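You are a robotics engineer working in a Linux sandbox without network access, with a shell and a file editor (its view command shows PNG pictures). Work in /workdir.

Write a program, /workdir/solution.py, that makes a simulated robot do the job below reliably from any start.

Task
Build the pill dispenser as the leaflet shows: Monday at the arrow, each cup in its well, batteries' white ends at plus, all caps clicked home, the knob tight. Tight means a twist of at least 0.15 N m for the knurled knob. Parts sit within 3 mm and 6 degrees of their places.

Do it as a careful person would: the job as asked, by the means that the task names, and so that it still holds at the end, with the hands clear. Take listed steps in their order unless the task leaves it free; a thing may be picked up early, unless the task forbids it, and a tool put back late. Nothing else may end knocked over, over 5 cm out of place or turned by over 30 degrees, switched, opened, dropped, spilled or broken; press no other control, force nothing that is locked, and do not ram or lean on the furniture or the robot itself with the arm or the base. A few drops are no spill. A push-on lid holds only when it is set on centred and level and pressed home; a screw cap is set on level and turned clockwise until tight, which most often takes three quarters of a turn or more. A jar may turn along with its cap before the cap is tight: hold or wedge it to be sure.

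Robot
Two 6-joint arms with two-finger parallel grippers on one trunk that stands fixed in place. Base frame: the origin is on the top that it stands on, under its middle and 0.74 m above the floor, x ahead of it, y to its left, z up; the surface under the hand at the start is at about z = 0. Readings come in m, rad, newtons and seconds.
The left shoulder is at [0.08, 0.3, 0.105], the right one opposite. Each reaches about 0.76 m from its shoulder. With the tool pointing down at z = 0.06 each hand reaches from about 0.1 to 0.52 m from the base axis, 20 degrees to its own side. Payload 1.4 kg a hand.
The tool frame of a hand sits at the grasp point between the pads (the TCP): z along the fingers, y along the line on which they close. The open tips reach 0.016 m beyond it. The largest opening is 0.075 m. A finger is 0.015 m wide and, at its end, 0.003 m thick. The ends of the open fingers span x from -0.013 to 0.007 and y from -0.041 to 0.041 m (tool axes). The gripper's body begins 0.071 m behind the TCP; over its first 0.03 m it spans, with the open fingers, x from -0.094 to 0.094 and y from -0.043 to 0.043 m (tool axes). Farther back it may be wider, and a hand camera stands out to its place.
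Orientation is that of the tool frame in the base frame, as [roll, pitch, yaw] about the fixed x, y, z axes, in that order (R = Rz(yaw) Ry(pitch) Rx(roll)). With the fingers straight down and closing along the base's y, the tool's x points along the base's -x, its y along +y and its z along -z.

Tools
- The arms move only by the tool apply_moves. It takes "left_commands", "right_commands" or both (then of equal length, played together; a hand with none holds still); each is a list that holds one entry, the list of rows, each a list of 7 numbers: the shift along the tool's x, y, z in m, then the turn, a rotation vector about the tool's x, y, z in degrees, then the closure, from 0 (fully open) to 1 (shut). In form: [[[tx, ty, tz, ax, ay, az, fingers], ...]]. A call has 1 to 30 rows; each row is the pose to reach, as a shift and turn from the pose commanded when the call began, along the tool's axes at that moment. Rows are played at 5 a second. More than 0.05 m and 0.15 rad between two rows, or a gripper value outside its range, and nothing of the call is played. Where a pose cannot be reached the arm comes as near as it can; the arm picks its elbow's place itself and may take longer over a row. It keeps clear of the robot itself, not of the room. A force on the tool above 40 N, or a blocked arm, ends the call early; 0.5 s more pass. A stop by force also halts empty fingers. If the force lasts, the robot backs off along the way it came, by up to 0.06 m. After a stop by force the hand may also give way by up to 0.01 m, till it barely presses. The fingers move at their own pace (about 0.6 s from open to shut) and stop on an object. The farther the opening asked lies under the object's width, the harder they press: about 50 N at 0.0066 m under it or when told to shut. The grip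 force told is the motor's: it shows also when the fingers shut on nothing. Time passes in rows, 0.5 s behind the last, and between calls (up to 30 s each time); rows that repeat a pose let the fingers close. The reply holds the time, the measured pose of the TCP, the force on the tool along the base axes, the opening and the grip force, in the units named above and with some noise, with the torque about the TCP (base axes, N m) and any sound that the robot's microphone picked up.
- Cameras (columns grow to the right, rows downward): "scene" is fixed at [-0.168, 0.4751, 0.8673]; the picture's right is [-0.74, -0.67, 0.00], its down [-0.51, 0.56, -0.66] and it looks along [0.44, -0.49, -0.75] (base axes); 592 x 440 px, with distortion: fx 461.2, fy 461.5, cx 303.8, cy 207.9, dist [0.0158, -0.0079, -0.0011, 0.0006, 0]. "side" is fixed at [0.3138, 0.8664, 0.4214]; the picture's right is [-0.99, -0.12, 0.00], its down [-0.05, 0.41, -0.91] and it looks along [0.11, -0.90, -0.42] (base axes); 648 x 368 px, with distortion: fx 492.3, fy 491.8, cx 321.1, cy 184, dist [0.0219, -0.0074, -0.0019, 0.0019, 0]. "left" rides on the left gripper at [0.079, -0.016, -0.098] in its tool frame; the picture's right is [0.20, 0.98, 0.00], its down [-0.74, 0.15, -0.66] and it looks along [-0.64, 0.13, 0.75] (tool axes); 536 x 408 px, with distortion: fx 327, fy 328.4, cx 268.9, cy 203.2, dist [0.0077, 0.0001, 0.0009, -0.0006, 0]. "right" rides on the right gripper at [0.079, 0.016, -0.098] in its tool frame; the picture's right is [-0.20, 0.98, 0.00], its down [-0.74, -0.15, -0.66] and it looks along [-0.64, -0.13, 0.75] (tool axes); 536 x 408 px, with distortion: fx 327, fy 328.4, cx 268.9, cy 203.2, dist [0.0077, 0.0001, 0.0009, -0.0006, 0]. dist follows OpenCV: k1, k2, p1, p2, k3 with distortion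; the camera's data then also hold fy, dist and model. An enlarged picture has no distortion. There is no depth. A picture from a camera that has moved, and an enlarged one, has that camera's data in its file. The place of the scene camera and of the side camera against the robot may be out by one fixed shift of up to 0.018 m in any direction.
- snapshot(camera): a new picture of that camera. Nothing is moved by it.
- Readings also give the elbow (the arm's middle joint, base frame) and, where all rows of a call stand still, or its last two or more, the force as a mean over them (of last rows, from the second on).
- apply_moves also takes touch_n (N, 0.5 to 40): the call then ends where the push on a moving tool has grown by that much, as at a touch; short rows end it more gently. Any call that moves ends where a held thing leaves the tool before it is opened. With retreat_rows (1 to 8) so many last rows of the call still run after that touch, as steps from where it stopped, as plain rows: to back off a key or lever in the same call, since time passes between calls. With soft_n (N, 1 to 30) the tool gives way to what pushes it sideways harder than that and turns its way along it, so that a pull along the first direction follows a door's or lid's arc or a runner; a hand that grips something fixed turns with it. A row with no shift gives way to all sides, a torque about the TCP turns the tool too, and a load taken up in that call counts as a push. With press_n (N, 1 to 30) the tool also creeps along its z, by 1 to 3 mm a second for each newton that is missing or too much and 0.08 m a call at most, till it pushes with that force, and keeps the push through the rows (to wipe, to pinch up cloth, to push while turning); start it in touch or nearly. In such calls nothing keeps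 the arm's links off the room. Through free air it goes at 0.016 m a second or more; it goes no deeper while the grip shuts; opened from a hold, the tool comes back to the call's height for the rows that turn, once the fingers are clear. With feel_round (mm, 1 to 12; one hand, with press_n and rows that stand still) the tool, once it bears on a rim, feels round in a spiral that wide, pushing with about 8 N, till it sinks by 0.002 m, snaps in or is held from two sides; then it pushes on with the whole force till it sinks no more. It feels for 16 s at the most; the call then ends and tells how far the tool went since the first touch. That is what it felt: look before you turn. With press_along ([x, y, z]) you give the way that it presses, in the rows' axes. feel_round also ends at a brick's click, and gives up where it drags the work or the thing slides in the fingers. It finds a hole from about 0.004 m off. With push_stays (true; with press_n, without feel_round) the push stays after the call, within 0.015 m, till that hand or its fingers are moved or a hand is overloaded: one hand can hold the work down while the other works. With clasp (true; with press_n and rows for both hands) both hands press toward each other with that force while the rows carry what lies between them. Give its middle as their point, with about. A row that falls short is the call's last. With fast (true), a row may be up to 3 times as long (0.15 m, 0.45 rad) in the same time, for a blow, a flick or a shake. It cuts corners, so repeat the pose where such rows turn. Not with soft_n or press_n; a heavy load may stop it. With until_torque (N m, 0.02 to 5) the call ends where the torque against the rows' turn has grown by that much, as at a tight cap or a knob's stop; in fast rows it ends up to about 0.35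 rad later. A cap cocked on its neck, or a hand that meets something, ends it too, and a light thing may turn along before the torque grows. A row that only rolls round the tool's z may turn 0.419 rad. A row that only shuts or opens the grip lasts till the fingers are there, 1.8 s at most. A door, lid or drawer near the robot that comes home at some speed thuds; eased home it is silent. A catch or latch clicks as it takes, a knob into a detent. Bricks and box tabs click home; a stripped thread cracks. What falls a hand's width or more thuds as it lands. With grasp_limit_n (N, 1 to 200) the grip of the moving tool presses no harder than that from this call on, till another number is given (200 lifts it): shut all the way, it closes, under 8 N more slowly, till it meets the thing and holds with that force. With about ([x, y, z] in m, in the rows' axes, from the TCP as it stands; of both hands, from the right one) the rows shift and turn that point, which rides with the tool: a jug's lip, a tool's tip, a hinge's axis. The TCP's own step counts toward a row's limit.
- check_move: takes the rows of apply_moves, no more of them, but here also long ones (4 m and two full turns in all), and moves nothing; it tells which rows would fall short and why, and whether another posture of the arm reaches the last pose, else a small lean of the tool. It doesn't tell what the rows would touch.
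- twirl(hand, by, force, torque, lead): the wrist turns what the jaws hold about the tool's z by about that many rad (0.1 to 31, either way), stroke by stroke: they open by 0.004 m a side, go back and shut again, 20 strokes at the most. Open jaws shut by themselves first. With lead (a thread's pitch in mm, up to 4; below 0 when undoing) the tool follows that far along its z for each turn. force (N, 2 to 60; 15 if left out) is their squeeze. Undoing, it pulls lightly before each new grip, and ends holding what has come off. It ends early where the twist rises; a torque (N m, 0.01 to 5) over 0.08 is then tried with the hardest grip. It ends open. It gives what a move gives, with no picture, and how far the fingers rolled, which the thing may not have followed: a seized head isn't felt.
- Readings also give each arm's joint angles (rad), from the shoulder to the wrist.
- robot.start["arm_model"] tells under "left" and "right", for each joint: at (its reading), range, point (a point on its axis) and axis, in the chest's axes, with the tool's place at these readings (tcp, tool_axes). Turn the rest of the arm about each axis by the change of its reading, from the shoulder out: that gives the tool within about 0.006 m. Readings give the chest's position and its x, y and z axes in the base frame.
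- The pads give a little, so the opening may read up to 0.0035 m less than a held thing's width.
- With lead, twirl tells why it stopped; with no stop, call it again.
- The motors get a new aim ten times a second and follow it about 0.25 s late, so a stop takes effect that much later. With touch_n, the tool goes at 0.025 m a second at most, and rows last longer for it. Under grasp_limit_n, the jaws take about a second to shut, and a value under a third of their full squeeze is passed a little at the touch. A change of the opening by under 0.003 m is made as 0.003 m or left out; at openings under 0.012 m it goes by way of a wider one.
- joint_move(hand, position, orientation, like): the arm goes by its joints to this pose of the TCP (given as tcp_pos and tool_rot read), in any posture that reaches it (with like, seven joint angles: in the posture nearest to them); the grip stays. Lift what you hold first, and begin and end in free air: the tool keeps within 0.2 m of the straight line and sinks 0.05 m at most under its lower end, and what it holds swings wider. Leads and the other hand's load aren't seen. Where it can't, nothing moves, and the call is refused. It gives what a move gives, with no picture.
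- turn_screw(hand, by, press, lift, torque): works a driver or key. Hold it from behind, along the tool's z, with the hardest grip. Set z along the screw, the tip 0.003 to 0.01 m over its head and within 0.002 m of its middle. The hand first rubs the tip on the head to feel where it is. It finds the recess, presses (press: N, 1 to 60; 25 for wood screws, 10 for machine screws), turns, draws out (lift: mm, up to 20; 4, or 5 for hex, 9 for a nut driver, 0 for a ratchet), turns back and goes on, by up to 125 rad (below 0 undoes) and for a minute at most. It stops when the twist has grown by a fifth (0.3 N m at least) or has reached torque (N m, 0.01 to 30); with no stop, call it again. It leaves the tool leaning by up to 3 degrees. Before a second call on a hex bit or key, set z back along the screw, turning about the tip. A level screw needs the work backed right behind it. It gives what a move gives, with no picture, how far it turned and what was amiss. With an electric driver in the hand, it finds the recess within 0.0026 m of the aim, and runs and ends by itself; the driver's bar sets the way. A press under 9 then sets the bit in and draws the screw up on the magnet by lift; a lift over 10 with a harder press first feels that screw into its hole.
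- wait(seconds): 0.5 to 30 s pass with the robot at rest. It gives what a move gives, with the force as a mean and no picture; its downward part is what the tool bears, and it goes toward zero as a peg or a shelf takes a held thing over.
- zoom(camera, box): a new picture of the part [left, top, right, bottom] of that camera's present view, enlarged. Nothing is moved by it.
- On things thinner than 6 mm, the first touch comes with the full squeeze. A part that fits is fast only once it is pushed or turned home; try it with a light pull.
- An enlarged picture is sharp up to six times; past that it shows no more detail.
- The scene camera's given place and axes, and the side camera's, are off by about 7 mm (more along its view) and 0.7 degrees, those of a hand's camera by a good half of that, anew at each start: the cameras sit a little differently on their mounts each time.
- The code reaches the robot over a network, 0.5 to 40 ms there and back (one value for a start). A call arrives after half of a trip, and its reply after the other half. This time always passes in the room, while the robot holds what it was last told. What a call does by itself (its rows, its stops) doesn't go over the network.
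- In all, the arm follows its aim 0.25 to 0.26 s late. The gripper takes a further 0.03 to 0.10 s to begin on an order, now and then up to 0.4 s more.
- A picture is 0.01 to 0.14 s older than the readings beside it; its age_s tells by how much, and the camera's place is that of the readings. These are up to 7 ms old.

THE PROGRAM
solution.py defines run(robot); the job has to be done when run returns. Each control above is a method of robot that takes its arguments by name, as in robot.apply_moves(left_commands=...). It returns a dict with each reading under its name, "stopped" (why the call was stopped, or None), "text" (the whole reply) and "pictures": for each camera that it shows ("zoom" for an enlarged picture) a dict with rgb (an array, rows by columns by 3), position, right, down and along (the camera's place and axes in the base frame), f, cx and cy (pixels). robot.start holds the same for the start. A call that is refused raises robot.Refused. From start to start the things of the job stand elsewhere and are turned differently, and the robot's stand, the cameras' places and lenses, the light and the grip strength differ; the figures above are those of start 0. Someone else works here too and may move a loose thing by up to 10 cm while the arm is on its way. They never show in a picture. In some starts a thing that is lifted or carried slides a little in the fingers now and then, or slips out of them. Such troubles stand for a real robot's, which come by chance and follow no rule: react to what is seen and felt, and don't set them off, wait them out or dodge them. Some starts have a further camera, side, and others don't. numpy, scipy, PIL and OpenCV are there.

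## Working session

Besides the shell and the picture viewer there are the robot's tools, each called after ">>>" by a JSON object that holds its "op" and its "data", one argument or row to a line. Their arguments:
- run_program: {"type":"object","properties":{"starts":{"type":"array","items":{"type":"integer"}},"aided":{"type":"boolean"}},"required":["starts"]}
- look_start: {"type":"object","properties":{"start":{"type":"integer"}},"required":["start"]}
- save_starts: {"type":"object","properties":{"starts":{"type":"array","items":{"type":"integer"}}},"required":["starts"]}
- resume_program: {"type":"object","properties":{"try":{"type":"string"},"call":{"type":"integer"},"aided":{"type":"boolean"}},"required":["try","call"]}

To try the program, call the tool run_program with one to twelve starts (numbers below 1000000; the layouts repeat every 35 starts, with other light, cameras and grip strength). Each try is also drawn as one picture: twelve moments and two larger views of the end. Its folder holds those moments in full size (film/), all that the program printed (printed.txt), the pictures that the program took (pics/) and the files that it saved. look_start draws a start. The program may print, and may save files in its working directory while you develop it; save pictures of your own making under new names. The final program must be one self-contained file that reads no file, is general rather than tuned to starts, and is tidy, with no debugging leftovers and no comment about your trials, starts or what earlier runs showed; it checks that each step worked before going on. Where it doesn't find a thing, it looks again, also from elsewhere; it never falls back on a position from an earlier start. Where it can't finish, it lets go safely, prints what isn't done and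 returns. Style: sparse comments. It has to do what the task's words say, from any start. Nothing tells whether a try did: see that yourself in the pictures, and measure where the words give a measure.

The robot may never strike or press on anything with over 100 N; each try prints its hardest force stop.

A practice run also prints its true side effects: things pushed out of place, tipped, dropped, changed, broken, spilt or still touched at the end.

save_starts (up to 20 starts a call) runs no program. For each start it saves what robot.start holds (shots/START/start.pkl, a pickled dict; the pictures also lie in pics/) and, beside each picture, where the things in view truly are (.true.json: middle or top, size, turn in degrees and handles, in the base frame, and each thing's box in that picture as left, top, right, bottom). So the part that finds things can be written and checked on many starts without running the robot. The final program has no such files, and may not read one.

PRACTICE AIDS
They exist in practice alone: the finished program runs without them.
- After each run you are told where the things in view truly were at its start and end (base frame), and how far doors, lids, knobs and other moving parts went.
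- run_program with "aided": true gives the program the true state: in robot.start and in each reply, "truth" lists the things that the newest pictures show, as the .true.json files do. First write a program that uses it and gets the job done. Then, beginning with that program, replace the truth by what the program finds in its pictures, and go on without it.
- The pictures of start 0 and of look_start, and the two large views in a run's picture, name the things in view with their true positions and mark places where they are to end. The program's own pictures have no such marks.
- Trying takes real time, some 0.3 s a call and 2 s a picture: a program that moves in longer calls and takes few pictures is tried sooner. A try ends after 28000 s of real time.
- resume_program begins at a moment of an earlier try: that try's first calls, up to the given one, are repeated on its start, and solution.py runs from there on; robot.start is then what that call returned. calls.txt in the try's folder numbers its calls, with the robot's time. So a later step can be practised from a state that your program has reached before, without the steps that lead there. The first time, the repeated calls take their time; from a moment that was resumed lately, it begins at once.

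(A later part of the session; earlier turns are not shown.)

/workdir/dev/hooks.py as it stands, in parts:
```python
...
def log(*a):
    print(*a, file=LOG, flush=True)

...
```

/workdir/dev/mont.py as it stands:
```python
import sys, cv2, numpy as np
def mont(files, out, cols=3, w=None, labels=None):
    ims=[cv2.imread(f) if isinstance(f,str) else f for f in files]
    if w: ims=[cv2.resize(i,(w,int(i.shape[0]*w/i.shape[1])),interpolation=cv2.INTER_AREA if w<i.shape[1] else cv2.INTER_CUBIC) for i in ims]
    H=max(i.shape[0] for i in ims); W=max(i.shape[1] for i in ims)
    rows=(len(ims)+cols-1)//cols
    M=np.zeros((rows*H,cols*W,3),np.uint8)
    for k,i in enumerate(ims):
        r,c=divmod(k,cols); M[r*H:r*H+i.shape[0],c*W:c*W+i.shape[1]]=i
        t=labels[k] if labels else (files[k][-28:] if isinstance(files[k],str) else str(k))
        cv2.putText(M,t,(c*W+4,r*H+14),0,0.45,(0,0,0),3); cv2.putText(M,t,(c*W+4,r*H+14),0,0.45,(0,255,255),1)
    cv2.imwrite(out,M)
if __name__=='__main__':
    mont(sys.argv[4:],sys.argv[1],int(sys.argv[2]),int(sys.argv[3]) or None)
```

```bash
cd /workdir; echo "=== 118"; awk '/^## battery hatch/{p=1} p{print} /^== state 3/{exit}' runs/038_start118/log.txt | grep -v "check_move\|grip loose" | cut -c1-170 | head -130
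```

```text
=== 118
## battery hatch left tilt 6 shunned 0 final True call 394 t 365 real 1051 cpu 120
  398 refit battery hatch 0.63 n 214 [  0.3  -0.2  -1.4 |  0.0  0.3   0.1]
  408 lower True to 18.8 [  1.1  -0.7  19.7 |  0.1 -0.2   0.0] [ 2.7 -2.   1.6]
  409 refit battery hatch 0.44 n 250 [ -0.5  -0.2  -0.5 | -0.0  0.3  -0.3]
  417 lower True to 1.5 [  0.2   0.0   1.0 | -0.1 -0.0  -0.3] [-0.8  0.2  0.9]
  423 refit battery hatch 0.42 n 200 [  0.4  -0.1   0.6 |  0.0  0.3  -0.0]
  took: gap 56.8 grip vs plan [  0.3  -0.1  -0.3 |  0.0  0.1  -0.1]
  430 grip 0.66 n 141 [  0.3  -0.2  -0.1 | -0.1  0.3   0.1] gap 56.8
  430 refit base 0.76 n 416 [  0.4   0.5  -0.5 | -0.2  0.2   0.1]
    seen rel [ -0.2   0.9  77.6 |  0.5 -0.4   0.2] 
  440 lower True to 20.0 [  0.8   0.3  20.5 | -0.3  0.0   0.3] [ 0.7 -1.6  1.4]
  442 grip 0.66 n 159 [  0.2  -0.1  -0.1 | -0.0  0.1  -0.1] gap 56.8
  442 refit base 0.79 n 298 [  0.6   0.8  -0.0 | -0.0  0.3   0.1]
    seen rel [  0.2  -0.3  20.0 | -0.2  0.1   0.1] 
  448 lower False to -2.5 [  1.3  -0.7  16.7 | -0.2 -0.2  -0.1] [ 0.1 -0.8  0.9]
  454 lower True to 20.0 [  0.8   0.4  19.1 |  0.1 -0.1  -0.0] [ 1.3 -2.5  1. ]
  456 grip 0.62 n 159 [ -0.0  -0.0  -0.0 |  0.0 -0.0   0.1] gap 56.8
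  456 refit base 0.79 n 289 [ -1.0  -0.9  -0.4 |  0.0  0.2  -0.2]
    seen rel [  1.6   0.5  18.8 |  0.0  0.1   0.0] 
  470 lower False to -2.5 [  1.2  -1.3  15.0 | -0.3 -0.3   0.2] [ 0.  -1.6  3.6]
  476 lower True to 20.0 [  0.5   2.3  16.7 |  0.3  0.2  -0.0] [-2.6  3.7 -2.8]
  478 grip 0.71 n 168 [  0.1  -0.0  -0.1 | -0.0  0.0  -0.0] gap 56.8
  478 refit base 0.77 n 276 [  0.5   0.8  -0.7 |  0.1  0.2   0.2]
    seen rel [ -0.4   2.2  16.6 |  0.4  0.3  -0.2] 
  490 lower False to -2.5 [  1.5  -1.0  15.2 | -0.3 -0.1   0.2] [ 3.2 -5.5  5.6]
  494 lower True to 20.0 [  1.1  -1.1  19.2 | -0.2  0.1   0.1] [ 3.4 -6.4  1. ]
  496 grip 0.77 n 129 [  0.0  -0.0  -0.0 | -0.0  0.1   0.0] gap 56.8
  496 refit base 0.79 n 303 [  0.1  -0.0  -0.3 | -0.1  0.3  -0.1]
    seen rel [  0.7  -1.3  18.6 |  0.1  0.1   0.2] 
  506 lower False to -2.5 [ -1.1   1.3  14.4 |  0.3  0.3  -0.0] [ 2.1 -5.6  6. ]
  510 lower True to 20.0 [ -0.4  -0.8  21.9 | -0.1 -0.3  -0.1] [-0.2  1.3  1.3]
  512 grip 0.78 n 126 [  0.0   0.0   0.0 |  0.0  0.0   0.0] gap 56.8
  512 refit base 0.80 n 303 [ -1.9  -1.4  -0.8 |  0.0  0.2  -0.2]
    seen rel [  1.6  -0.0  22.0 | -0.1 -0.1   0.1] 
  526 lower False to -2.5 [  0.6  -0.5  14.8 | -0.1 -0.1  -0.1] [ 1.9 -3.3  7.1]
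  532 lower True to 20.0 [ -0.3   0.3  20.2 |  0.1  0.0   0.1] [ 0.5 -1.3  1.5]
  534 grip 0.74 n 159 [ -0.2   0.1   0.1 |  0.0 -0.1   0.0] gap 56.8
  534 refit base 0.78 n 296 [  1.6   1.5  -0.7 |  0.0  0.2   0.2]
    seen rel [ -1.7  -1.0  20.2 |  0.1  0.1  -0.2] 
  548 lower False to -2.5 [ -0.9   0.4  14.7 | -0.0  0.1  -0.1] [ 1.4 -4.   5.7]
  552 lower True to 20.0 [ -0.5  -0.6  17.9 |  0.0  0.1  -0.1] [ 3.1 -5.8  0.3]
  554 grip 0.63 n 159 [  0.1  -0.1  -0.1 | -0.0  0.0  -0.0] gap 56.8
  554 refit base 0.79 n 294 [ -1.8  -1.6   0.1 | -0.1  0.2  -0.2]
    seen rel [  0.8   0.3  17.1 |  0.2  0.2   0.1] 
  562 lower False to -2.5 [ -0.4   0.5  14.1 | -0.1 -0.2  -0.0] [ 2.6 -4.1  5.1]
  568 lower True to 20.0 [ -1.0   1.6  18.8 |  0.4  0.1  -0.3] [-3.9  6.1 -1.6]
  570 grip 0.65 n 165 [ -0.0   0.0   0.0 |  0.0 -0.0   0.0] gap 56.8
  570 refit base 0.76 n 282 [  1.4   1.5  -1.6 |  0.0  0.3   0.2]
    seen rel [ -2.4   0.9  19.1 |  0.4  0.1  -0.6] 
  584 lower False to -2.5 [  0.2  -1.5  14.8 | -0.5 -0.3   0.1] [ 2.1 -3.   5.5]
!! InVain("the battery hatch doesn't go in") persist>fit_in>set_in>insert call 586
  594 grip 0.70 n 169 [ -0.1   0.0   0.1 | -0.0 -0.1  -0.1] gap 56.8
  604 lower True to 10.0 [ -0.2   0.4  10.4 |  0.3  0.2   0.1] [ 1.7 -2.5  1.9]
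  616 lower False to -12.5 [ -0.6   0.2  -0.5 |  0.1  0.1   0.0] [0.2 1.1 6.5]
  put down at [0.22 0.1 ] call 621
## battery hatch right tilt 12 shunned 0 final True call 626 t 468 real 1287 cpu 127
  catch up right 0.10 [ -2.2  -4.4  -1.1 | -0.3  0.1  -0.0]
  630 refit battery hatch 0.72 n 245 [ -1.7   0.7   1.7 |  0.1  0.2  -0.1]
  640 lower True to 18.8 [  1.7   0.8  18.5 |  0.3 -0.2  -0.2] [-1.8 -1.6  0.5]
  641 refit battery hatch 0.67 n 250 [  1.4  -0.2   0.2 |  0.1  0.3  -0.2]
  647 lower True to 1.5 [ -0.8   0.8   1.9 |  0.1 -0.1   0.1] [0.  0.  0.8]
  653 refit battery hatch 0.69 n 204 [ -0.3  -0.1   0.3 |  0.1  0.4   0.1]
  took: gap 56.8 grip vs plan [  0.2   0.3  -0.2 | -0.2 -0.4  -0.1]
  catch up right 0.10 [  0.4   4.0  -0.9 | -0.1  0.2  -0.1]
  660 grip 0.70 n 167 [  0.2   0.0   0.1 | -0.1  0.3   0.1] gap 56.8
  660 refit base 0.79 n 516 [  0.4  -0.3   0.7 |  0.1  0.3  -0.1]
    seen rel [ -1.7   5.6  73.9 | -0.7  0.3   0.3] 
  670 lower True to 20.0 [ -1.0  -0.2  20.4 | -0.1  0.0  -0.0] [0.1 0.7 1.4]
  672 grip 0.75 n 130 [ -0.1  -0.0   0.1 | -0.1 -0.0   0.1] gap 56.8
  672 refit base 0.88 n 461 [ -1.2   1.8  -1.6 | -0.0  0.2   0.4]
    seen rel [  0.3  -0.7  21.7 |  0.1  0.2  -0.4] 
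  696 lower False to -2.5 [ -0.1   0.4   1.0 |  0.0 -0.1   0.1] [1.5 1.1 5.5]
  698 grip 0.74 n 152 [  0.1   0.0  -0.0 | -0.0  0.0   0.0] gap 56.8
  698 refit base 0.89 n 414 [ -0.2  -0.2  -0.5 |  0.2  0.3  -0.2]
    seen rel [ -0.5   0.2   0.8 | -0.1 -0.2   0.3] 
  push 12 [  1.3  -1.1   0.1 | -0.0 -0.1  -0.2]
   [704 apply_moves] heard: snap
  push 18 [  0.1   0.5  -1.2 | -0.0  0.0   0.1]
  done 
== state 3 call 711 t 513
```

```bash
cd /workdir; echo "=== 125"; awk '/^## window lid/{p=1} p{print} /^== state 15/{exit}' runs/038_start125/log.txt | grep -v "check_move\|grip loose" | cut -c1-170 | head -130
```

```text
=== 125
## window lid left tilt 20 shunned 0 final True call 1839 t 1333 real 3035 cpu 202
  catch up left 0.70 [ -2.3   2.0  -0.3 |  0.3  0.3   0.4]
  1843 refit window lid 0.88 n 171 [  5.0   0.4  -2.2 |  0.0  0.3  -0.7]
  1853 lower True to 16.0 [ -0.0  -0.2  15.9 |  0.0  0.1  -0.0] [ 0.5 -0.8  0.8]
  1854 refit window lid 0.81 n 204 [  0.3  -0.3  -0.6 |  0.1  0.3  -0.1]
  1860 lower True to 1.5 [  1.7   0.2   2.5 |  0.0 -0.2   0.0] [-7.  -0.9 -0.4]
  1870 refit window lid 0.68 n 167 [ -0.4  -0.6   0.8 |  0.1  0.1   0.2]
  took: gap 13.1 grip vs plan [ -0.5  -0.5  -0.7 |  0.1 -0.4  -0.0]
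  catch up left 0.45 [ -1.9  -0.7   5.6 |  0.0  0.1   0.1]
  1877 grip 0.46 n 96 [  0.2  -0.0   0.2 |  0.0 -0.1   0.2] gap 13.1
  1877 refit cover 0.53 n 555 [ -0.2  -0.6  -0.2 |  0.0  0.4   0.8]
    seen rel [ -1.9   1.6  51.6 | -0.3 -0.3  -0.9] 
  1885 lower True to 10.0 [  0.9  -0.0  10.6 | -0.0 -0.2   0.0] [-1.3 -0.1  0.7]
  1887 grip 0.62 n 114 [ -0.0   0.0  -0.0 | -0.1  0.1   0.0] gap 13.1
  1887 refit cover 0.54 n 483 [  0.6   0.3  -0.1 | -0.1  0.2   0.2]
    seen rel [  0.5  -0.1  10.8 |  0.2  0.0  -0.1] 
  1897 lower False to -2.5 [  0.1  -0.4   4.7 | -0.4 -0.3   0.1] [-2.5  3.4  2.6]
  1899 grip 0.65 n 114 [ -0.0   0.0   0.0 | -0.0  0.0  -0.0] gap 13.1
  1899 refit cover 0.51 n 462 [ -0.5   0.2  -0.6 | -0.1  0.3   0.0]
    seen rel [  1.0  -0.1   5.0 | -0.2 -0.3   0.2] 
  push 12 [  0.5  -0.2   0.0 | -0.1 -0.1  -0.0]
  push 18 [ -2.4   0.1  -2.7 |  0.1  0.6  -0.2]
  push 25 [ -1.6  -1.4  -0.3 |  0.3  0.3  -0.2]
  push 32 [  0.1   0.1  -0.3 |  0.4  0.2   0.2]
  1921 lower True to 10.0 [ -1.4  -0.2  10.1 |  0.0  0.1  -0.2] [ 5.1 -6.7  2.4]
  1923 grip 0.48 n 117 [  0.2  -0.0   0.1 |  0.0 -0.1  -0.0] gap 13.1
  1923 refit cover 0.50 n 473 [  0.3   0.0   0.4 | -0.1  0.2  -0.0]
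    seen rel [ -1.7   0.4   9.3 |  0.1  0.1  -0.1] 
  1939 lower True to -2.5 [ -0.7  -0.3   0.5 | -0.0 -0.2  -0.2] [ 3.1 -4.6  7.3]
  1941 grip 0.56 n 114 [  0.0  -0.1  -0.0 |  0.1 -0.0   0.0] gap 13.1
  1941 refit cover 0.54 n 447 [ -0.8  -0.6  -1.0 | -0.0  0.2  -0.2]
    seen rel [  0.2   0.4   1.5 | -0.1 -0.2  -0.0] 
  push 12 [  0.2   0.1   0.1 | -0.0 -0.0   0.0]
  push 18 [ -0.3  -0.3   0.1 |  0.1  0.1  -0.1]
  push 25 [  0.6   0.5  -0.5 |  0.2  0.3   0.0]
  push 32 [ -1.9  -1.9  -0.1 |  0.4  0.3  -0.2]
  1963 lower True to 10.0 [ -0.5   0.7  10.0 |  0.2  0.0  -0.1] [ 3.4 -3.6  1.1]
  1965 grip 0.47 n 117 [ -0.2   0.1  -0.1 | -0.0  0.0   0.0] gap 13.1
  1965 refit cover 0.52 n 486 [ -0.6  -0.7   0.3 | -0.1  0.3  -0.1]
    seen rel [  0.1   1.6   9.8 |  0.3  0.1   0.0] 
  1975 lower False to -2.5 [ -0.5  -0.0   1.1 | -0.4 -0.2   0.2] [ 3.5 -3.5  4.4]
  1977 grip 0.53 n 111 [ -0.0  -0.0  -0.0 | -0.0 -0.0  -0.0] gap 13.1
  1977 refit cover 0.48 n 488 [  0.2   0.3  -0.2 | -0.1  0.2   0.1]
    seen rel [  1.0  -0.4   1.6 | -0.4 -0.2   0.1] 
  push 12 [ -0.4  -0.6  -0.5 |  0.2  0.2  -0.2]
  push 18 [ -0.4  -0.1  -0.2 | -0.0  0.0  -0.0]
  push 25 [ -0.4  -0.2  -0.2 |  0.1 -0.1  -0.1]
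  push 32 [  0.2   0.4  -1.1 |  0.0  0.1  -0.0]
  1997 lower True to 10.0 [  1.4   0.3   4.7 |  0.1  0.2   0.3] [-0.8  1.2 -0.3]
  1999 grip 0.52 n 113 [ -0.3   0.1  -0.2 | -0.0  0.1   0.1] gap 13.1
  1999 refit cover 0.52 n 487 [ -0.6  -0.9  -0.3 | -0.1  0.2  -0.2]
    seen rel [  2.2   1.1   5.2 |  0.1  0.3   0.6] 
  2015 lower False to -2.5 [  0.9   1.0   1.3 | -0.1 -0.1   0.1] [ 4.8 -6.   2.4]
  2017 grip 0.56 n 112 [ -0.1  -0.0  -0.0 | -0.0 -0.0  -0.0] gap 13.1
  2017 refit cover 0.48 n 422 [  0.7   1.0  -0.2 | -0.1  0.2   0.0]
    seen rel [ -1.8  -0.3   1.6 | -0.1 -0.2   0.2] 
  push 12 [  0.7   0.3  -0.6 |  0.0  0.3  -0.0]
  push 18 [ -0.5  -0.5   0.0 | -0.2  0.1   0.0]
  push 25 [  0.1   0.3  -0.6 |  0.1  0.4  -0.1]
  push 32 [ -1.3  -0.9  -0.4 | -0.2 -0.3  -0.1]
  2037 lower True to 10.0 [ -0.8   0.4   9.0 |  0.3  0.1   0.3] [-1.5  0.7  1.8]
  2039 grip 0.45 n 116 [ -0.0   0.1   0.0 | -0.1 -0.0  -0.0] gap 13.1
  2039 refit cover 0.56 n 452 [  0.4   0.9  -0.7 | -0.0  0.3   0.1]
    seen rel [ -1.3   0.3   9.6 |  0.3  0.1   0.2] 
  2055 lower False to -2.5 [  1.1   0.1   1.7 | -0.3 -0.1   0.0] [ 2.6 -5.   4.2]
  2061 lower True to 10.0 [ -0.8   2.8   8.9 |  0.3  0.1   0.3] [ 5.1 -7.9  2.1]
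  2063 grip 0.49 n 117 [ -0.0  -0.0   0.0 |  0.0 -0.0   0.1] gap 13.1
  2063 refit cover 0.52 n 472 [ -0.0   0.1   0.0 | -0.0  0.2  -0.6]
    seen rel [ -1.4   2.5   8.6 |  0.3  0.2   0.9] 
  2079 lower False to -2.5 [  2.3  -1.6   0.8 | -0.3 -0.4   0.3] [ 0.7 -2.4  2. ]
  2081 grip 0.56 n 110 [  0.0  -0.1   0.0 |  0.0 -0.0  -0.0] gap 13.1
  2081 refit cover 0.51 n 516 [ -0.3  -0.3  -0.0 | -0.1  0.3   0.0]
    seen rel [  2.7   0.5   1.1 | -0.3 -0.4   0.2] 
  push 12 [ -0.5  -0.4  -0.5 | -0.1 -0.1  -0.1]
  push 18 [ -0.3   0.3  -0.1 | -0.1  0.0  -0.1]
  push 25 [ -1.2  -1.5   0.1 |  0.3  0.2  -0.3]
  push 32 [  0.3   0.7  -0.5 |  0.2  0.1   0.3]
  2103 lower True to 10.0 [  1.4   0.1  11.7 | -0.2 -0.2   0.0] [ 0.5 -0.7  2.1]
  2105 grip 0.47 n 113 [ -0.0   0.1  -0.0 | -0.0 -0.0   0.0] gap 13.1
  2105 refit cover 0.54 n 467 [ -0.5  -0.2  -0.5 | -0.1  0.3  -0.1]
    seen rel [  2.0   0.7  12.1 | -0.2 -0.2   0.2] 
  2121 lower True to -2.5 [ -0.2   0.2   0.6 |  0.1  0.1  -0.0] [ 3.9 -4.4  3.8]
  2123 grip 0.56 n 113 [ -0.0  -0.1  -0.0 | -0.0 -0.0  -0.0] gap 13.1
  2123 refit cover 0.50 n 486 [ -1.1  -1.2  -0.2 | -0.1  0.2  -0.2]
    seen rel [  0.7  -0.3   1.0 |  0.2  0.1   0.3] 
  push 12 [  0.7   0.5  -0.4 | -0.1 -0.1   0.1]
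  push 18 [ -0.4  -0.1  -0.1 | -0.2 -0.1  -0.1]
  push 25 [  0.5   0.6  -0.2 | -0.0  0.1  -0.0]
  push 32 [ -1.0  -0.6  -0.2 | -0.3 -0.2  -0.2]
  2143 lower True to 10.0 [ -0.5  -0.4   8.3 |  0.2  0.2   0.1] [ 3.1 -3.9  1. ]
  2145 grip 0.51 n 116 [ -0.0   0.0   0.0 | -0.0 -0.0   0.0] gap 13.1
  2145 refit cover 0.51 n 485 [  0.3  -0.0  -0.0 | -0.1  0.2   0.0]
    seen rel [ -0.8  -0.2   8.1 |  0.2  0.3   0.0] 
  2159 lower True to -2.5 [ -0.3  -0.1   0.5 | -0.2 -0.2  -0.0] [-1.4  1.1  1.7]
  2161 grip 0.46 n 117 [  0.4   0.0   0.2 | -0.0 -0.1  -0.0] gap 13.1
  2161 refit cover 0.51 n 400 [ -0.1   0.4  -0.4 | -0.0  0.3   0.0]
    seen rel [ -4.0  -0.2   0.5 | -0.2 -0.3   0.1] 
  push 12 [  0.8  -0.3  -0.0 | -0.1  0.2  -0.0]
  push 18 [ -0.8  -0.6  -0.3 | -0.2 -0.1  -0.1]
  push 25 [  0.0  -0.2  -0.4 |  0.4  0.3   0.0]
  push 32 [  1.2   1.3  -0.7 |  0.0  0.5   0.2]
!! InVain("the window lid doesn't go in") persist>fit_in>set_in>insert call 2179
  catch up left 0.30 [  2.7  -0.3  -2.0 |  0.4  0.3   0.2]
  2187 grip 0.33 n 145 [ -0.4  -0.0  -0.2 |  0.1  0.1   0.1] gap 13.1
  2197 lower True to 10.0 [ -0.1   0.1  10.1 | -0.1 -0.1   0.0] [0.3 0.  2.5]
  2211 lower False to -12.5 [ -1.0   0.3  -2.5 | -0.1 -0.3   0.0] [-1.  -0.6  4.6]
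  put down at [0.42 0.18] call 2216
## window lid left tilt 20 shunned 1 final True call 2218 t 1524 real 3688 cpu 212
  catch up left 0.19 [ -0.2   0.1  -0.9 | -0.0 -0.1  -0.0]
  2222 refit window lid 0.89 n 174 [  0.6   1.0  -2.1 |  0.1  0.2   0.3]
  2232 lower True to 16.0 [  0.5   0.5  16.2 | -0.1 -0.2   0.0] [ 0.  -0.9  1.9]
  2233 refit window lid 0.82 n 204 [  0.5   0.6  -0.1 |  0.1  0.2   0.0]
  2239 lower True to 1.5 [  0.2  -0.2   2.4 | -0.0  0.0  -0.0] [-0.5  0.   1.3]
  2245 refit window lid 0.82 n 173 [  0.0  -0.4  -0.0 |  0.3  0.1  -0.3]
  took: gap 13.1 grip vs plan [  1.3  -0.4   1.1 | -0.2  0.2   0.4]
  catch up left 0.12 [ -1.2   0.6  -0.2 | -0.3 -0.3   0.1]
  2252 grip 0.41 n 110 [  1.3  -0.0   0.7 | -0.1 -0.4  -0.2] gap 13.0
  2252 refit cover 0.53 n 362 [ -0.6  -1.0  -0.6 | -0.2  0.3   0.1]
    seen rel [ -2.4   0.7  43.7 |  1.0  0.3   0.7] 
  2260 lower True to 10.0 [  0.9  -0.2  10.8 | -0.1 -0.2  -0.1] [ 6.5 -5.6  2.5]
  2262 grip 0.68 n 125 [ -0.0   0.0  -0.0 | -0.1  0.0  -0.0] gap 13.0
  2262 refit cover 0.50 n 325 [  1.3   0.4   0.1 | -0.3  0.3   0.1]
    seen rel [  1.3  -0.1  10.6 |  0.2  0.1   0.1] 
  2272 lower True to -2.5 [ -0.3  -0.4  -0.2 |  0.0 -0.1  -0.1] [ 2.6 -3.3  4.2]
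  2274 grip 0.73 n 122 [  0.0  -0.0  -0.0 | -0.0 -0.1   0.0] gap 13.0
  2274 refit cover 0.52 n 368 [ -0.1   1.5   0.6 |  0.1  0.2  -0.2]
    seen rel [  2.5   0.1  -0.7 |  0.0 -0.6   0.2] 
   [2276 apply_moves] heard: snap
  push 12 [ -0.5   0.7  -1.3 |  0.1 -0.1  -0.2]
  done 
```

```bash
cd /workdir; ls runs/038_start125/fit_* | sed 's/.*fit_//' | awk -F'[ab]_' '$1>=1870' | tr '\n' ' ' | cut -c1-1500; cd runs/038_start125; python /workdir/dev/mont.py /workdir/v/a.png 3 530 fit_1887a_held.jpg fit_1899a_held.jpg fit_1941a_held.jpg fit_1941a_cover.jpg fit_2187a_held.jpg fit_2274a_held.jpg fit_2274a_cover.jpg fit_1923a_held.jpg fit_2262a_held.jpg
```

```text
1870a_windowlid.jpg 1877a_cover.jpg 1877a_held.jpg 1877a_heldloose.jpg 1877b_cover.jpg 1887a_cover.jpg 1887a_held.jpg 1887a_heldloose.jpg 1887b_cover.jpg 1899a_cover.jpg 1899a_held.jpg 1899a_heldloose.jpg 1899b_cover.jpg 1923a_cover.jpg 1923a_held.jpg 1923a_heldloose.jpg 1923b_cover.jpg 1941a_cover.jpg 1941a_held.jpg 1941a_heldloose.jpg 1941b_cover.jpg 1965a_cover.jpg 1965a_held.jpg 1965a_heldloose.jpg 1965b_cover.jpg 1977a_cover.jpg 1977a_held.jpg 1977a_heldloose.jpg 1977b_cover.jpg 1999a_cover.jpg 1999a_held.jpg 1999a_heldloose.jpg 1999b_cover.jpg 2017a_cover.jpg 2017a_held.jpg 2017a_heldloose.jpg 2017b_cover.jpg 2039a_cover.jpg 2039a_held.jpg 2039a_heldloose.jpg 2039b_cover.jpg 2063a_cover.jpg 2063a_held.jpg 2063a_heldloose.jpg 2063b_cover.jpg 2081a_cover.jpg 2081a_held.jpg 2081a_heldloose.jpg 2081b_cover.jpg 2105a_cover.jpg 2105a_held.jpg 2105a_heldloose.jpg 2105b_cover.jpg 2123a_cover.jpg 2123a_held.jpg 2123a_heldloose.jpg 2123b_cover.jpg 2145a_cover.jpg 2145a_held.jpg 2145a_heldloose.jpg 2145b_cover.jpg 2161a_cover.jpg 2161a_held.jpg 2161a_heldloose.jpg 2161b_cover.jpg 2187a_held.jpg 2187a_heldloose.jpg 2222a_windowlid.jpg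 2233a_windowlid.jpg 2245a_windowlid.jpg 2252a_cover.jpg 2252a_held.jpg 2252a_heldloose.jpg 2252b_cover.jpg 2262a_cover.jpg 2262a_held.jpg 2262a_heldloose.jpg 2262b_cover.jpg 2274a_cover.jpg 2274a_held.jpg 2274a_heldloose.jpg 2274b_cover.jpg 
```

View /workdir/v/a.png

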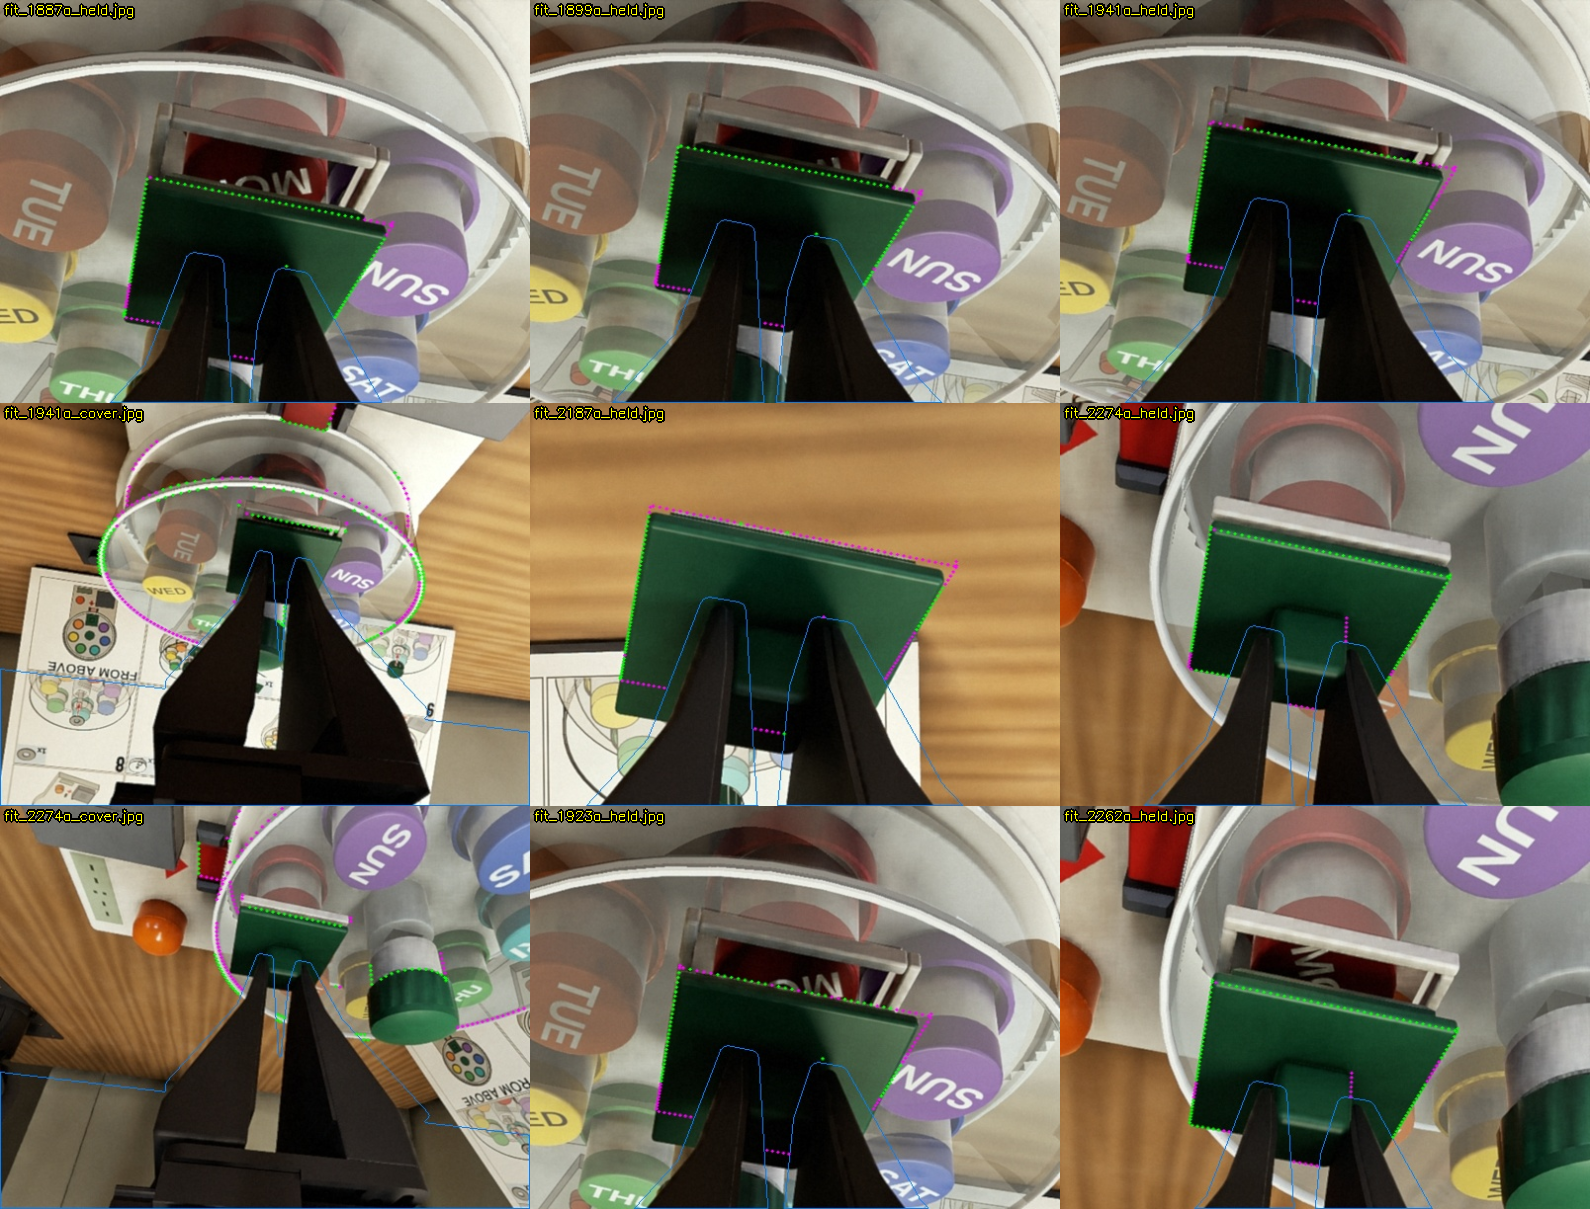

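```bash
cd /workdir; cat > dev/snapstat.py <<'EOF'
import re,glob,sys,collections,numpy as np
R=collections.defaultdict(list); A=collections.defaultdict(list)
for f in sorted(sum([glob.glob(f'/workdir/runs/{p}_*/log.txt') for p in sys.argv[1:]],[])):
    name=None; rel=None; L=open(f).read().split('\n'); n=0
    for i,l in enumerate(L):
        m=re.match(r'## (.*?) (left|right) tilt (-?\d+)',l)
        if m:
            name=m[1]; tilt=int(m[3]); n=0
        if re.match(r'  \d+ lower (True|False) to -',l) and name and 'to -12.5' not in l: n+=1
        if l.startswith('  done') and name: A['cup' if 'day' in name else name].append(n)
        m=re.match(r'    seen rel \[(.*?)\|',l)
        if m: rel=[float(x) for x in m[1].split()]
        if l.startswith('  push 12'):
            j=i; ok='snap' in L[i-1]; F=12
            while not ok and (L[j+1].startswith('  push') or 'heard' in L[j+1] or L[j+1].startswith('   [')):
                j+=1
                if 'snap' in L[j]: ok=True; F=int(L[j+1].split()[1]) if L[j+1].startswith('  push') else 0
            R[name].append((rel[2],ok,F,np.hypot(*rel[:2]),f.split('/')[3],tilt))
for k,v in R.items():
    print(k,'ok z:',sorted(x[0] for x in v if x[1])); print('   forces',collections.Counter(x[2] for x in v if x[1])); print('   fail:',[(x[0],round(x[3],1),x[4],x[5]) for x in v if not x[1]])
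for k,v in A.items(): print(k,sorted(collections.Counter(v).items()))
EOF
python dev/snapstat.py 033 036 038
```

```text
battery ok z: [1.6, 3.0, 3.1, 3.5, 3.6, 3.7, 3.9, 4.1, 4.2, 4.4, 4.6, 4.7, 4.9, 4.9, 5.0, 5.0, 5.0, 5.0, 5.1, 5.1, 5.1, 5.1, 5.1, 5.1, 5.1, 5.2, 5.2, 5.2, 5.2, 5.2, 5.2, 5.2, 5.2, 5.3, 5.3, 5.3, 5.3, 5.3, 5.3, 5.4, 5.4, 5.4, 5.5, 5.5, 5.5, 5.5, 5.5, 5.6, 5.6, 5.6, 5.6, 5.6, 5.6, 5.7, 5.7, 5.7, 5.7, 5.7, 5.7, 5.8, 5.8, 5.8, 5.8, 5.8, 5.9, 5.9, 5.9, 6.0, 6.0, 6.3]
   forces Counter({12: 70})
   fail: [(4.0, np.float64(1.3), '033_start55', 12), (5.8, np.float64(0.1), '033_start55', 12)]
alarm lens ok z: [-0.6, -0.3, -0.3, -0.2, 0.1, 0.2, 0.4, 0.5, 0.5, 0.6, 0.6, 0.6, 0.7, 0.7, 0.8, 0.8, 0.9, 0.9, 0.9, 0.9, 1.0, 1.0, 1.0, 1.2, 1.2, 1.3, 1.3, 1.4, 1.4, 1.8, 1.9, 2.3, 2.4, 2.5, 2.6, 3.1]
   forces Counter({18: 35, 0: 1})
   fail: []
battery hatch ok z: [0.4, 0.4, 0.6, 0.6, 0.7, 0.7, 0.7, 0.7, 0.8, 0.8, 0.9, 0.9, 0.9, 0.9, 0.9, 0.9, 0.9, 0.9, 1.0, 1.0, 1.0, 1.0, 1.0, 1.1, 1.1, 1.1, 1.1, 1.1, 1.1, 1.2, 1.2, 1.2, 1.2, 1.3, 1.3]
   forces Counter({18: 34, 0: 1})
   fail: []
window lid ok z: [-0.7, -0.4, -0.3, -0.1, -0.0, 0.0, 0.1, 0.3, 0.3, 0.4, 0.4, 0.4, 0.4, 0.4, 0.4, 0.5, 0.6, 0.6, 0.6, 0.6, 0.6, 0.6, 0.7, 0.7, 0.7, 0.8, 0.8, 0.9, 1.0, 1.1, 3.4, 4.6]
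   forces Counter({12: 31, 25: 1})
   fail: [(5.5, np.float64(1.1), '036_start66', 20), (1.9, np.float64(0.7), '036_start66', 20), (5.1, np.float64(2.0), '036_start68', 12), (4.9, np.float64(2.7), '036_start68', 12), (4.9, np.float64(2.8), '036_start68', 12), (4.9, np.float64(2.1), '036_start68', 12), (5.0, np.float64(3.2), '036_start68', 12), (5.0, np.float64(2.2), '036_start68', 12), (5.1, np.float64(2.0), '036_start68', 12), (4.9, np.float64(3.7), '036_start68', 12), (4.9, np.float64(3.4), '036_start68', 6), (4.5, np.float64(1.8), '036_start68', 6), (4.6, np.float64(2.2), '036_start68', 6), (4.5, np.float64(1.6), '036_start68', 6), (4.7, np.float64(3.8), '036_start68', 6), (3.4, np.float64(1.3), '036_start68', 6), (4.6, np.float64(2.3), '036_start68', 6), (5.0, np.float64(2.8), '036_start68', 6), (6.0, np.float64(1.1), '036_start68', 6), (5.7, np.float64(1.9), '036_start68', 6), (5.9, np.float64(0.8), '036_start68', 6), (5.8, np.float64(1.7), '036_start68', 6), (5.2, np.float64(2.7), '036_start68', 6), (5.6, np.float64(1.8), '036_start68', 6), (5.5, np.float64(3.2), '036_start68', 6), (5.6, np.float64(2.0), '036_start68', 6), (5.0, np.float64(1.3), '036_start68', 0), (5.2, np.float64(1.1), '036_start68', 0), (5.3, np.float64(1.4), '036_start68', 0), (4.5, np.float64(0.4), '036_start68', 0), (4.9, np.float64(2.7), '036_start68', 0), (4.6, np.float64(1.9), '036_start68', 0), (4.2, np.float64(1.7), '036_start68', 0), (5.6, np.float64(2.9), '036_start68', 20), (5.7, np.float64(2.5), '036_start68', 20), (5.4, np.float64(1.9), '036_start68', 20), (5.4, np.float64(1.0), '036_start68', 20), (5.3, np.float64(2.8), '036_start68', 20), (5.5, np.float64(2.9), '036_start68', 20), (5.5, np.float64(2.8), '036_start68', 20), (5.5, np.float64(2.0), '036_start68', 20), (5.4, np.float64(1.1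), '036_start68', 12), (5.1, np.float64(1.8), '036_start68', 12), (5.5, np.float64(2.2), '036_start68', 12), (4.8, np.float64(1.1), '036_start68', 12), (2.1, np.float64(2.5), '036_start68', 12), (1.1, np.float64(0.7), '036_start68', 12), (1.4, np.float64(1.8), '036_start68', 12), (1.4, np.float64(2.0), '036_start68', 12), (1.2, np.float64(1.5), '036_start68', 12), (0.8, np.float64(2.4), '036_start68', 12), (1.2, np.float64(2.6), '036_start68', 12), (1.3, np.float64(0.4), '036_start68', 12), (1.4, np.float64(4.4), '036_start68', 12), (1.2, np.float64(2.1), '036_start68', 12), (1.6, np.float64(1.2), '036_start68', 12), (0.2, np.float64(2.0), '036_start68', 12), (1.2, np.float64(2.3), '036_start68', 12), (1.1, np.float64(3.4), '036_start68', 12), (1.2, np.float64(1.4), '036_start68', 12), (1.2, np.float64(1.5), '036_start68', 12), (1.2, np.float64(3.9), '036_start68', 12), (1.1, np.float64(0.6), '036_start68', 0), (1.2, np.float64(0.4), '036_start68', 0), (1.1, np.float64(1.5), '036_start68', 0), (1.2, np.float64(1.6), '036_start68', 0), (1.3, np.float64(3.4), '036_start68', 0), (1.1, np.float64(1.2), '036_start68', 0), (1.0, np.float64(1.8), '036_start68', 0), (1.5, np.float64(2.6), '036_start68', 0), (5.0, np.float64(1.0), '038_start125', 20), (1.5, np.float64(0.4), '038_start125', 20), (1.6, np.float64(1.1), '038_start125', 20), (1.6, np.float64(1.8), '038_start125', 20), (1.1, np.float64(2.7), '038_start125', 20), (1.0, np.float64(0.8), '038_start125', 20), (0.5, np.float64(4.0), '038_start125', 20)]
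battery [(1, 68), (2, 2), (3, 1), (4, 1)]
alarm lens [(1, 35), (2, 1)]
battery hatch [(1, 27), (2, 6), (4, 2)]
cup wheel [(1, 33), (2, 1), (4, 1)]
cup [(1, 227), (2, 12), (3, 2)]
cover [(1, 30), (2, 1), (3, 1), (4, 2)]
washer [(0, 34)]
knob [(0, 66)]
window lid [(1, 31), (3, 1)]
```

```bash
cd /workdir; for s in 105 106 109 110 111 112 118 120 122 123 125; do echo "$s strokes $(grep -c '^  stroke' runs/038_start$s/log.txt) snaps $(grep -c 'heard: snap' runs/038_start$s/log.txt) | $(grep 'heard' runs/038_start$s/log.txt | grep -v 'heard: snap$' | cut -c1-100 | tr '\n' ';') $(grep '^  stroke' runs/038_start$s/log.txt | tail -2 | sed 's/.*\] //' | tr '\n' ' ') $(grep END runs/038_start$s/log.txt)"; done; grep -v "check_move\|grip loose" runs/038_start125/log.txt | cut -c1-170 | sed -n 18,150p
```

```text
105 strokes 25 snaps 5 |  True True  END real 2916 cpu 169
106 strokes 15 snaps 5 |  True True  END real 2717 cpu 149
109 strokes 15 snaps 5 |  True True  END real 2749 cpu 150
110 strokes 29 snaps 5 |  True True  END real 2753 cpu 147
111 strokes 29 snaps 5 |  True True  END real 3015 cpu 194
112 strokes 15 snaps 5 |  True True  END real 2951 cpu 154
118 strokes 37 snaps 5 |  True True  END real 3349 cpu 167
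120 strokes 15 snaps 5 |  True True  END real 2605 cpu 137
122 strokes 15 snaps 5 |  True True  END real 3035 cpu 213
123 strokes 23 snaps 5 |  True True  END real 3071 cpu 170
125 strokes 21 snaps 5 |  True True  END real 3769 cpu 214
   battery [ 0.18 -0.12]
   battery [0.28 0.16]
   alarm lens [0.21 0.22]
   battery hatch [0.28 0.38]
   cup wheel [0.42 0.2 ]
   Wednesday cup [ 0.24 -0.46]
   Tuesday cup [ 0.2  -0.26]
   Monday cup [ 0.38 -0.25]
   Sunday cup [ 0.18 -0.06]
   Saturday cup [ 0.29 -0.31]
   Friday cup [ 0.1  -0.14]
   Thursday cup [ 0.28 -0.18]
   cover [ 0.56 -0.37]
   washer [ 0.49 -0.15]
   knob [0.51 0.34]
   window lid [0.44 0.35]
== state survey call 172 t 282
## battery right tilt 6 shunned 0 final False call 174 t 282 real 830 cpu 135
  178 refit battery 0.77 n 126 [ -0.4   1.7   0.3 | -0.0 -0.0   2.0]
  188 lower True to 16.2 [ -0.0   0.5  16.4 |  0.1  0.1   0.3] [ 1.2 -0.6  1.8]
  189 refit battery 0.02 n 163 [  2.3  -0.3  -0.1 | -0.0 -0.0  -0.8]
!! Lost('the battery is not where it was') persist>fit_in>set_in>fetch>grasp>sight_part call 189
  found battery [0.28 0.15] call 205
## battery left tilt 0 shunned 0 final False call 210 t 321 real 897 cpu 142
  214 refit battery 0.51 n 80 [ -4.0  10.2  -2.0 |  0.0  0.0   1.1]
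  222 lower True to 16.2 [ -0.8   0.7  14.7 |  0.1  0.0  -0.1] [ 2.2 -1.1  2.2]
  223 refit battery 0.46 n 114 [  1.6  -0.1  -5.1 | -0.0 -0.0   0.3]
  231 lower True to 1.5 [ -1.3  -0.2   1.6 |  0.1  0.0  -0.0] [-0.2 -0.4  1.2]
  237 refit battery 0.43 n 39 [ -0.2  -0.4   0.1 | -0.0  0.0   0.5]
  took: gap 11.7 grip vs plan [  0.3  -0.3   1.9 | -0.2 -0.2  -0.7]
   [239 apply_moves] stopped in row 2 (left hand): the held thing left the tool; the commanded pose is now the measured one
!! Lost('the battery is not where it was') persist>fit_in>set_in>fetch>rise>glide>follow>follow>play call 239
  catch up left 0.70 [ -2.7  -1.2   0.6 | -0.1  0.5   0.2]
  catch up right 0.70 [  0.2   0.2   0.7 |  0.2 -0.1   0.0]
  found battery [0.29 0.16] call 249
  catch up right 0.45 [  0.0   0.2   0.2 |  0.1  0.2   0.1]
## makeshift battery left [ -1.9  -0.3  18.4 |  1.7 -9.8  -0.0] yaw -170 (np.float64(0.06287182775090308), 0.049) shunned 0 call 253
  catch up left 0.45 [ -2.9   1.7  -0.5 |  0.2 -0.1  -0.2]
  257 refit battery 0.93 n 67 [ -3.3  -0.9  -1.7 | -0.0  0.0   0.6]
  267 lower True to 16.2 [  0.0  -0.1  17.0 | -0.1  0.1   0.0] [-2.   0.8  0.2]
  268 refit battery 0.90 n 94 [ -0.3   0.1  -0.2 | -0.0 -0.0  -0.0]
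  274 lower True to 1.5 [  0.2   0.4   3.1 | -0.0 -0.0   0.0] [-0.2 -0.2  2. ]
  280 refit battery 0.72 n 55 [  0.9   0.3   0.0 |  0.1  0.1  -8.6]
  took: gap 50.0 grip vs plan [ -0.4  -0.4   0.2 |  0.2 -0.2  -1.3]
  catch up left 0.30 [  3.1   0.7  -0.2 | -0.1 -0.1  -0.2]
  286 grip 0.78 n 138 [  0.1   0.0  -0.1 | -0.2 -0.0   0.6] gap 50.0
  296 lower True to 10.0 [  0.5   0.5   9.3 |  0.4 -0.2   0.5] [0.1 1.3 0.4]
  306 lower False to -12.5 [  0.5  -1.2   0.9 | -0.4 -0.1  -0.1] [ 0.3 -1.9  4.8]
  put down at [0.14 0.08] call 311
  catch up left 0.19 [  2.2   1.7   1.4 |  0.4 -0.3   0.1]
## battery right tilt 12 shunned 0 final True call 316 t 394 real 1044 cpu 148
  catch up right 0.30 [  1.5   0.9  -0.9 |  0.4  0.0  -0.1]
  320 refit battery 0.80 n 135 [  0.5   4.9   2.4 |  0.0 -0.0   0.4]
  330 lower True to 16.2 [  0.6   0.3  16.0 |  0.1  0.1  -0.2] [-0.3  1.5  1.4]
  331 refit battery 0.69 n 175 [  1.7  -0.8   0.6 | -0.0 -0.1  -0.2]
  337 lower True to 1.5 [  0.4  -0.3   2.4 | -0.1 -0.1  -0.0] [-1.2  0.6  1. ]
  347 refit battery 0.76 n 81 [ -0.9  -0.1   0.2 |  0.0  0.0   0.3]
  took: gap 13.1 grip vs plan [ -0.3   0.4  -1.2 |  0.2  0.1  -0.1]
  catch up right 0.19 [  0.7  -2.5  -0.1 | -0.4  0.1  -0.2]
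  354 grip 0.54 n 49 [  0.1  -0.0   0.1 | -0.0  0.0  -0.2] gap 13.1
  354 refit base 0.80 n 577 [  1.1  -1.1   0.6 |  0.0  0.1  -0.1]
    seen rel [ -2.6  -0.8  83.0 | -0.2  0.1   0.7] 
  364 lower True to 16.4 [ -1.2  -1.1  13.7 | -0.3  0.3   0.0] [ 0.  -0.5  1.1]
  366 grip 0.84 n 51 [ -0.1   0.1   0.1 |  0.0  0.0  -0.0] gap 13.1
  366 refit base 0.79 n 770 [ -0.3   0.4  -0.2 | -0.1  0.0  -0.1]
    seen rel [ -1.0  -1.9  13.7 | -0.2  0.4   0.1] 
  384 lower False to -1.1 [ -0.6   1.3   5.5 |  0.2 -0.1   0.1] [0.9 0.5 5. ]
  386 grip 0.61 n 40 [  0.1  -0.0   0.0 | -0.0 -0.1  -0.0] gap 13.1
  386 refit base 0.77 n 784 [ -1.0   0.9   0.2 | -0.2 -0.0  -0.1]
    seen rel [  0.1   0.0   5.6 |  0.5  0.0   0.3] 
   [388 apply_moves] heard: snap
  push 12 [ -0.6   0.1  -5.0 | -0.2  0.3  -0.1]
  done 
== state 0 call 395 t 434
  catch up right 0.12 [ -2.4  -0.4   0.3 | -0.5 -0.0   0.1]
## battery left tilt 0 shunned 0 final False call 400 t 442 real 1132 cpu 154
  catch up left 0.12 [  0.3  -0.9  -1.2 |  0.2  0.5  -0.2]
  404 refit battery 0.00 n 116 [  0.0   0.0   0.0 |  0.0 -0.0  -0.0]
!! Lost('the battery is not where it was') persist>fit_in>set_in>fetch>grasp>sight_part call 404
  found battery [ 0.12 -0.04] call 423
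## battery right tilt 20 shunned 0 final True call 425 t 469 real 1174 cpu 157
  429 refit battery 0.73 n 160 [ -0.7   0.0   2.0 | -0.0 -0.0   0.2]
  439 lower True to 16.2 [ -0.0  -0.2  15.9 |  0.0 -0.0  -0.2] [1.  4.9 1.4]
  440 refit battery 0.68 n 164 [  1.3   0.2   0.9 | -0.0 -0.1  -0.1]
  446 lower True to 1.5 [ -0.5  -1.0  -0.6 | -0.3  0.3  -0.1] [ 0.  -1.3  0.8]
  456 refit battery 0.77 n 34 [  0.4  -0.3  -0.6 | -0.0  0.0   0.0]
  took: gap 13.1 grip vs plan [  0.4   0.3   0.4 |  0.2  0.1   0.0]
  463 grip 0.34 n 51 [  0.1   0.1   0.1 | -0.0  0.1  -0.1] gap 13.1
  463 refit base 0.71 n 589 [  0.8  -1.5   0.8 | -0.1  0.1  -0.2]
    seen rel [ -2.3   1.3  77.2 | -0.0  0.0   0.9] 
  473 lower True to 16.4 [ -0.9   1.5  16.4 | -0.1  0.1   0.2] [2.5 1.5 2.8]
  475 grip 0.87 n 58 [  0.1   0.1  -0.1 | -0.0  0.1  -0.1] gap 13.1
  475 refit base 0.75 n 794 [ -1.3   2.3  -0.7 | -0.2  0.1   0.4]
    seen rel [  0.6   0.1  17.0 |  0.1  0.1   0.0] 
  487 lower False to -1.1 [  0.0   0.7   5.5 |  0.1 -0.0   0.1] [ 0.3 -1.2  3.8]
  489 grip 0.74 n 45 [  0.1   0.0  -0.1 |  0.0 -0.1   0.1] gap 13.1
  489 refit base 0.73 n 771 [ -0.5   0.2  -0.4 | -0.3  0.2  -0.1]
    seen rel [ -0.0   0.0   5.6 |  0.3  0.0   0.2] 
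   [491 apply_moves] heard: snap
  push 12 [  1.8  -1.2  -5.1 | -0.5  0.1  -0.3]
  done 
== state 1 call 498 t 508
## alarm lens left tilt 12 shunned 0 final True call 503 t 512 real 1252 cpu 159
  507 refit alarm lens 0.73 n 86 [ -1.7  -0.0  -0.1 |  0.0  0.0  -0.0]
  517 lower True to 20.0 [  0.1   0.3  19.3 | -0.1  0.3   0.2] [ 1.2 -1.3  1.9]
  518 refit alarm lens 0.54 n 141 [  0.5  -0.3   0.0 |  0.0  0.0  -0.0]
  524 lower True to 1.5 [ -0.3   0.1   1.0 | -0.0  0.1  -0.3] [ 0.5 -0.7  2.3]
  532 refit alarm lens 0.33 n 85 [  0.3  -0.2   0.1 | -0.0  0.0  -0.0]
  took: gap 27.5 grip vs plan [  0.5  -0.2   0.8 |  0.2  0.1  -0.1]
  539 grip 0.75 n 45 [ -0.1  -0.1  -0.1 |  0.0 -0.0  -0.0] gap 27.5
  539 refit base 0.90 n 449 [  0.7  -2.1   0.1 | -0.1  0.2  -0.2]
    seen rel [ -2.1  -0.5  87.6 |  0.7 -0.4   0.7] 
  551 lower True to 11.0 [  0.2   0.3   9.7 |  0.0  0.2   0.1] [-2.5  3.2  1.1]
  553 grip 0.58 n 62 [  0.2  -0.1  -0.0 | -0.0 -0.0   0.0] gap 27.5
  553 refit base 0.79 n 572 [  1.0   0.6  -0.8 |  0.1  0.4   0.2]
    seen rel [ -0.7  -0.3  10.1 | -0.1 -0.1  -0.0] 
  567 lower False to -4.0 [ -0.0  -0.2   0.8 | -0.2 -0.1  -0.0] [0.3 0.1 2.4]
  569 grip 0.60 n 59 [ -0.0  -0.0  -0.1 |  0.0  0.0  -0.0] gap 27.5
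  569 refit base 0.81 n 566 [ -0.4  -0.1  -0.4 |  0.2  0.3  -0.0]
    seen rel [  0.4   0.4   0.9 | -0.1 -0.3   0.0] 
  push 12 [ -0.5  -0.6  -0.2 |  0.1  0.1  -0.1]
   [575 apply_moves] heard: snap
  push 18 [ -0.5  -0.3  -3.2 |  0.3  0.2  -0.1]
  done 
== state 2 call 582 t 551
## battery hatch left tilt 6 shunned 0 final True call 584 t 551 real 1330 cpu 162
  588 refit battery hatch 0.70 n 231 [ -0.0   0.5  -0.9 | -0.0  0.2   0.0]
  598 lower True to 18.8 [ -1.3   0.5  18.3 |  0.2  0.0   0.2] [-0.4 -1.1  0.6]
  599 refit battery hatch 0.64 n 245 [  0.2  -0.1   0.0 |  0.1  0.3   0.0]
  605 lower True to 1.5 [  0.1   0.1   0.6 | -0.1  0.1  -0.0] [0.3 0.1 1.6]
  611 refit battery hatch 0.56 n 201 [ -0.1  -0.8  -0.2 |  0.1  0.3  -0.3]
  took: gap 56.5 grip vs plan [  1.4  -0.3   3.1 | -0.6  0.7   0.4]
  618 grip 0.09 n 165 [ -0.3  -0.2   0.0 | -0.0 -0.1  -0.1] gap 56.0
```

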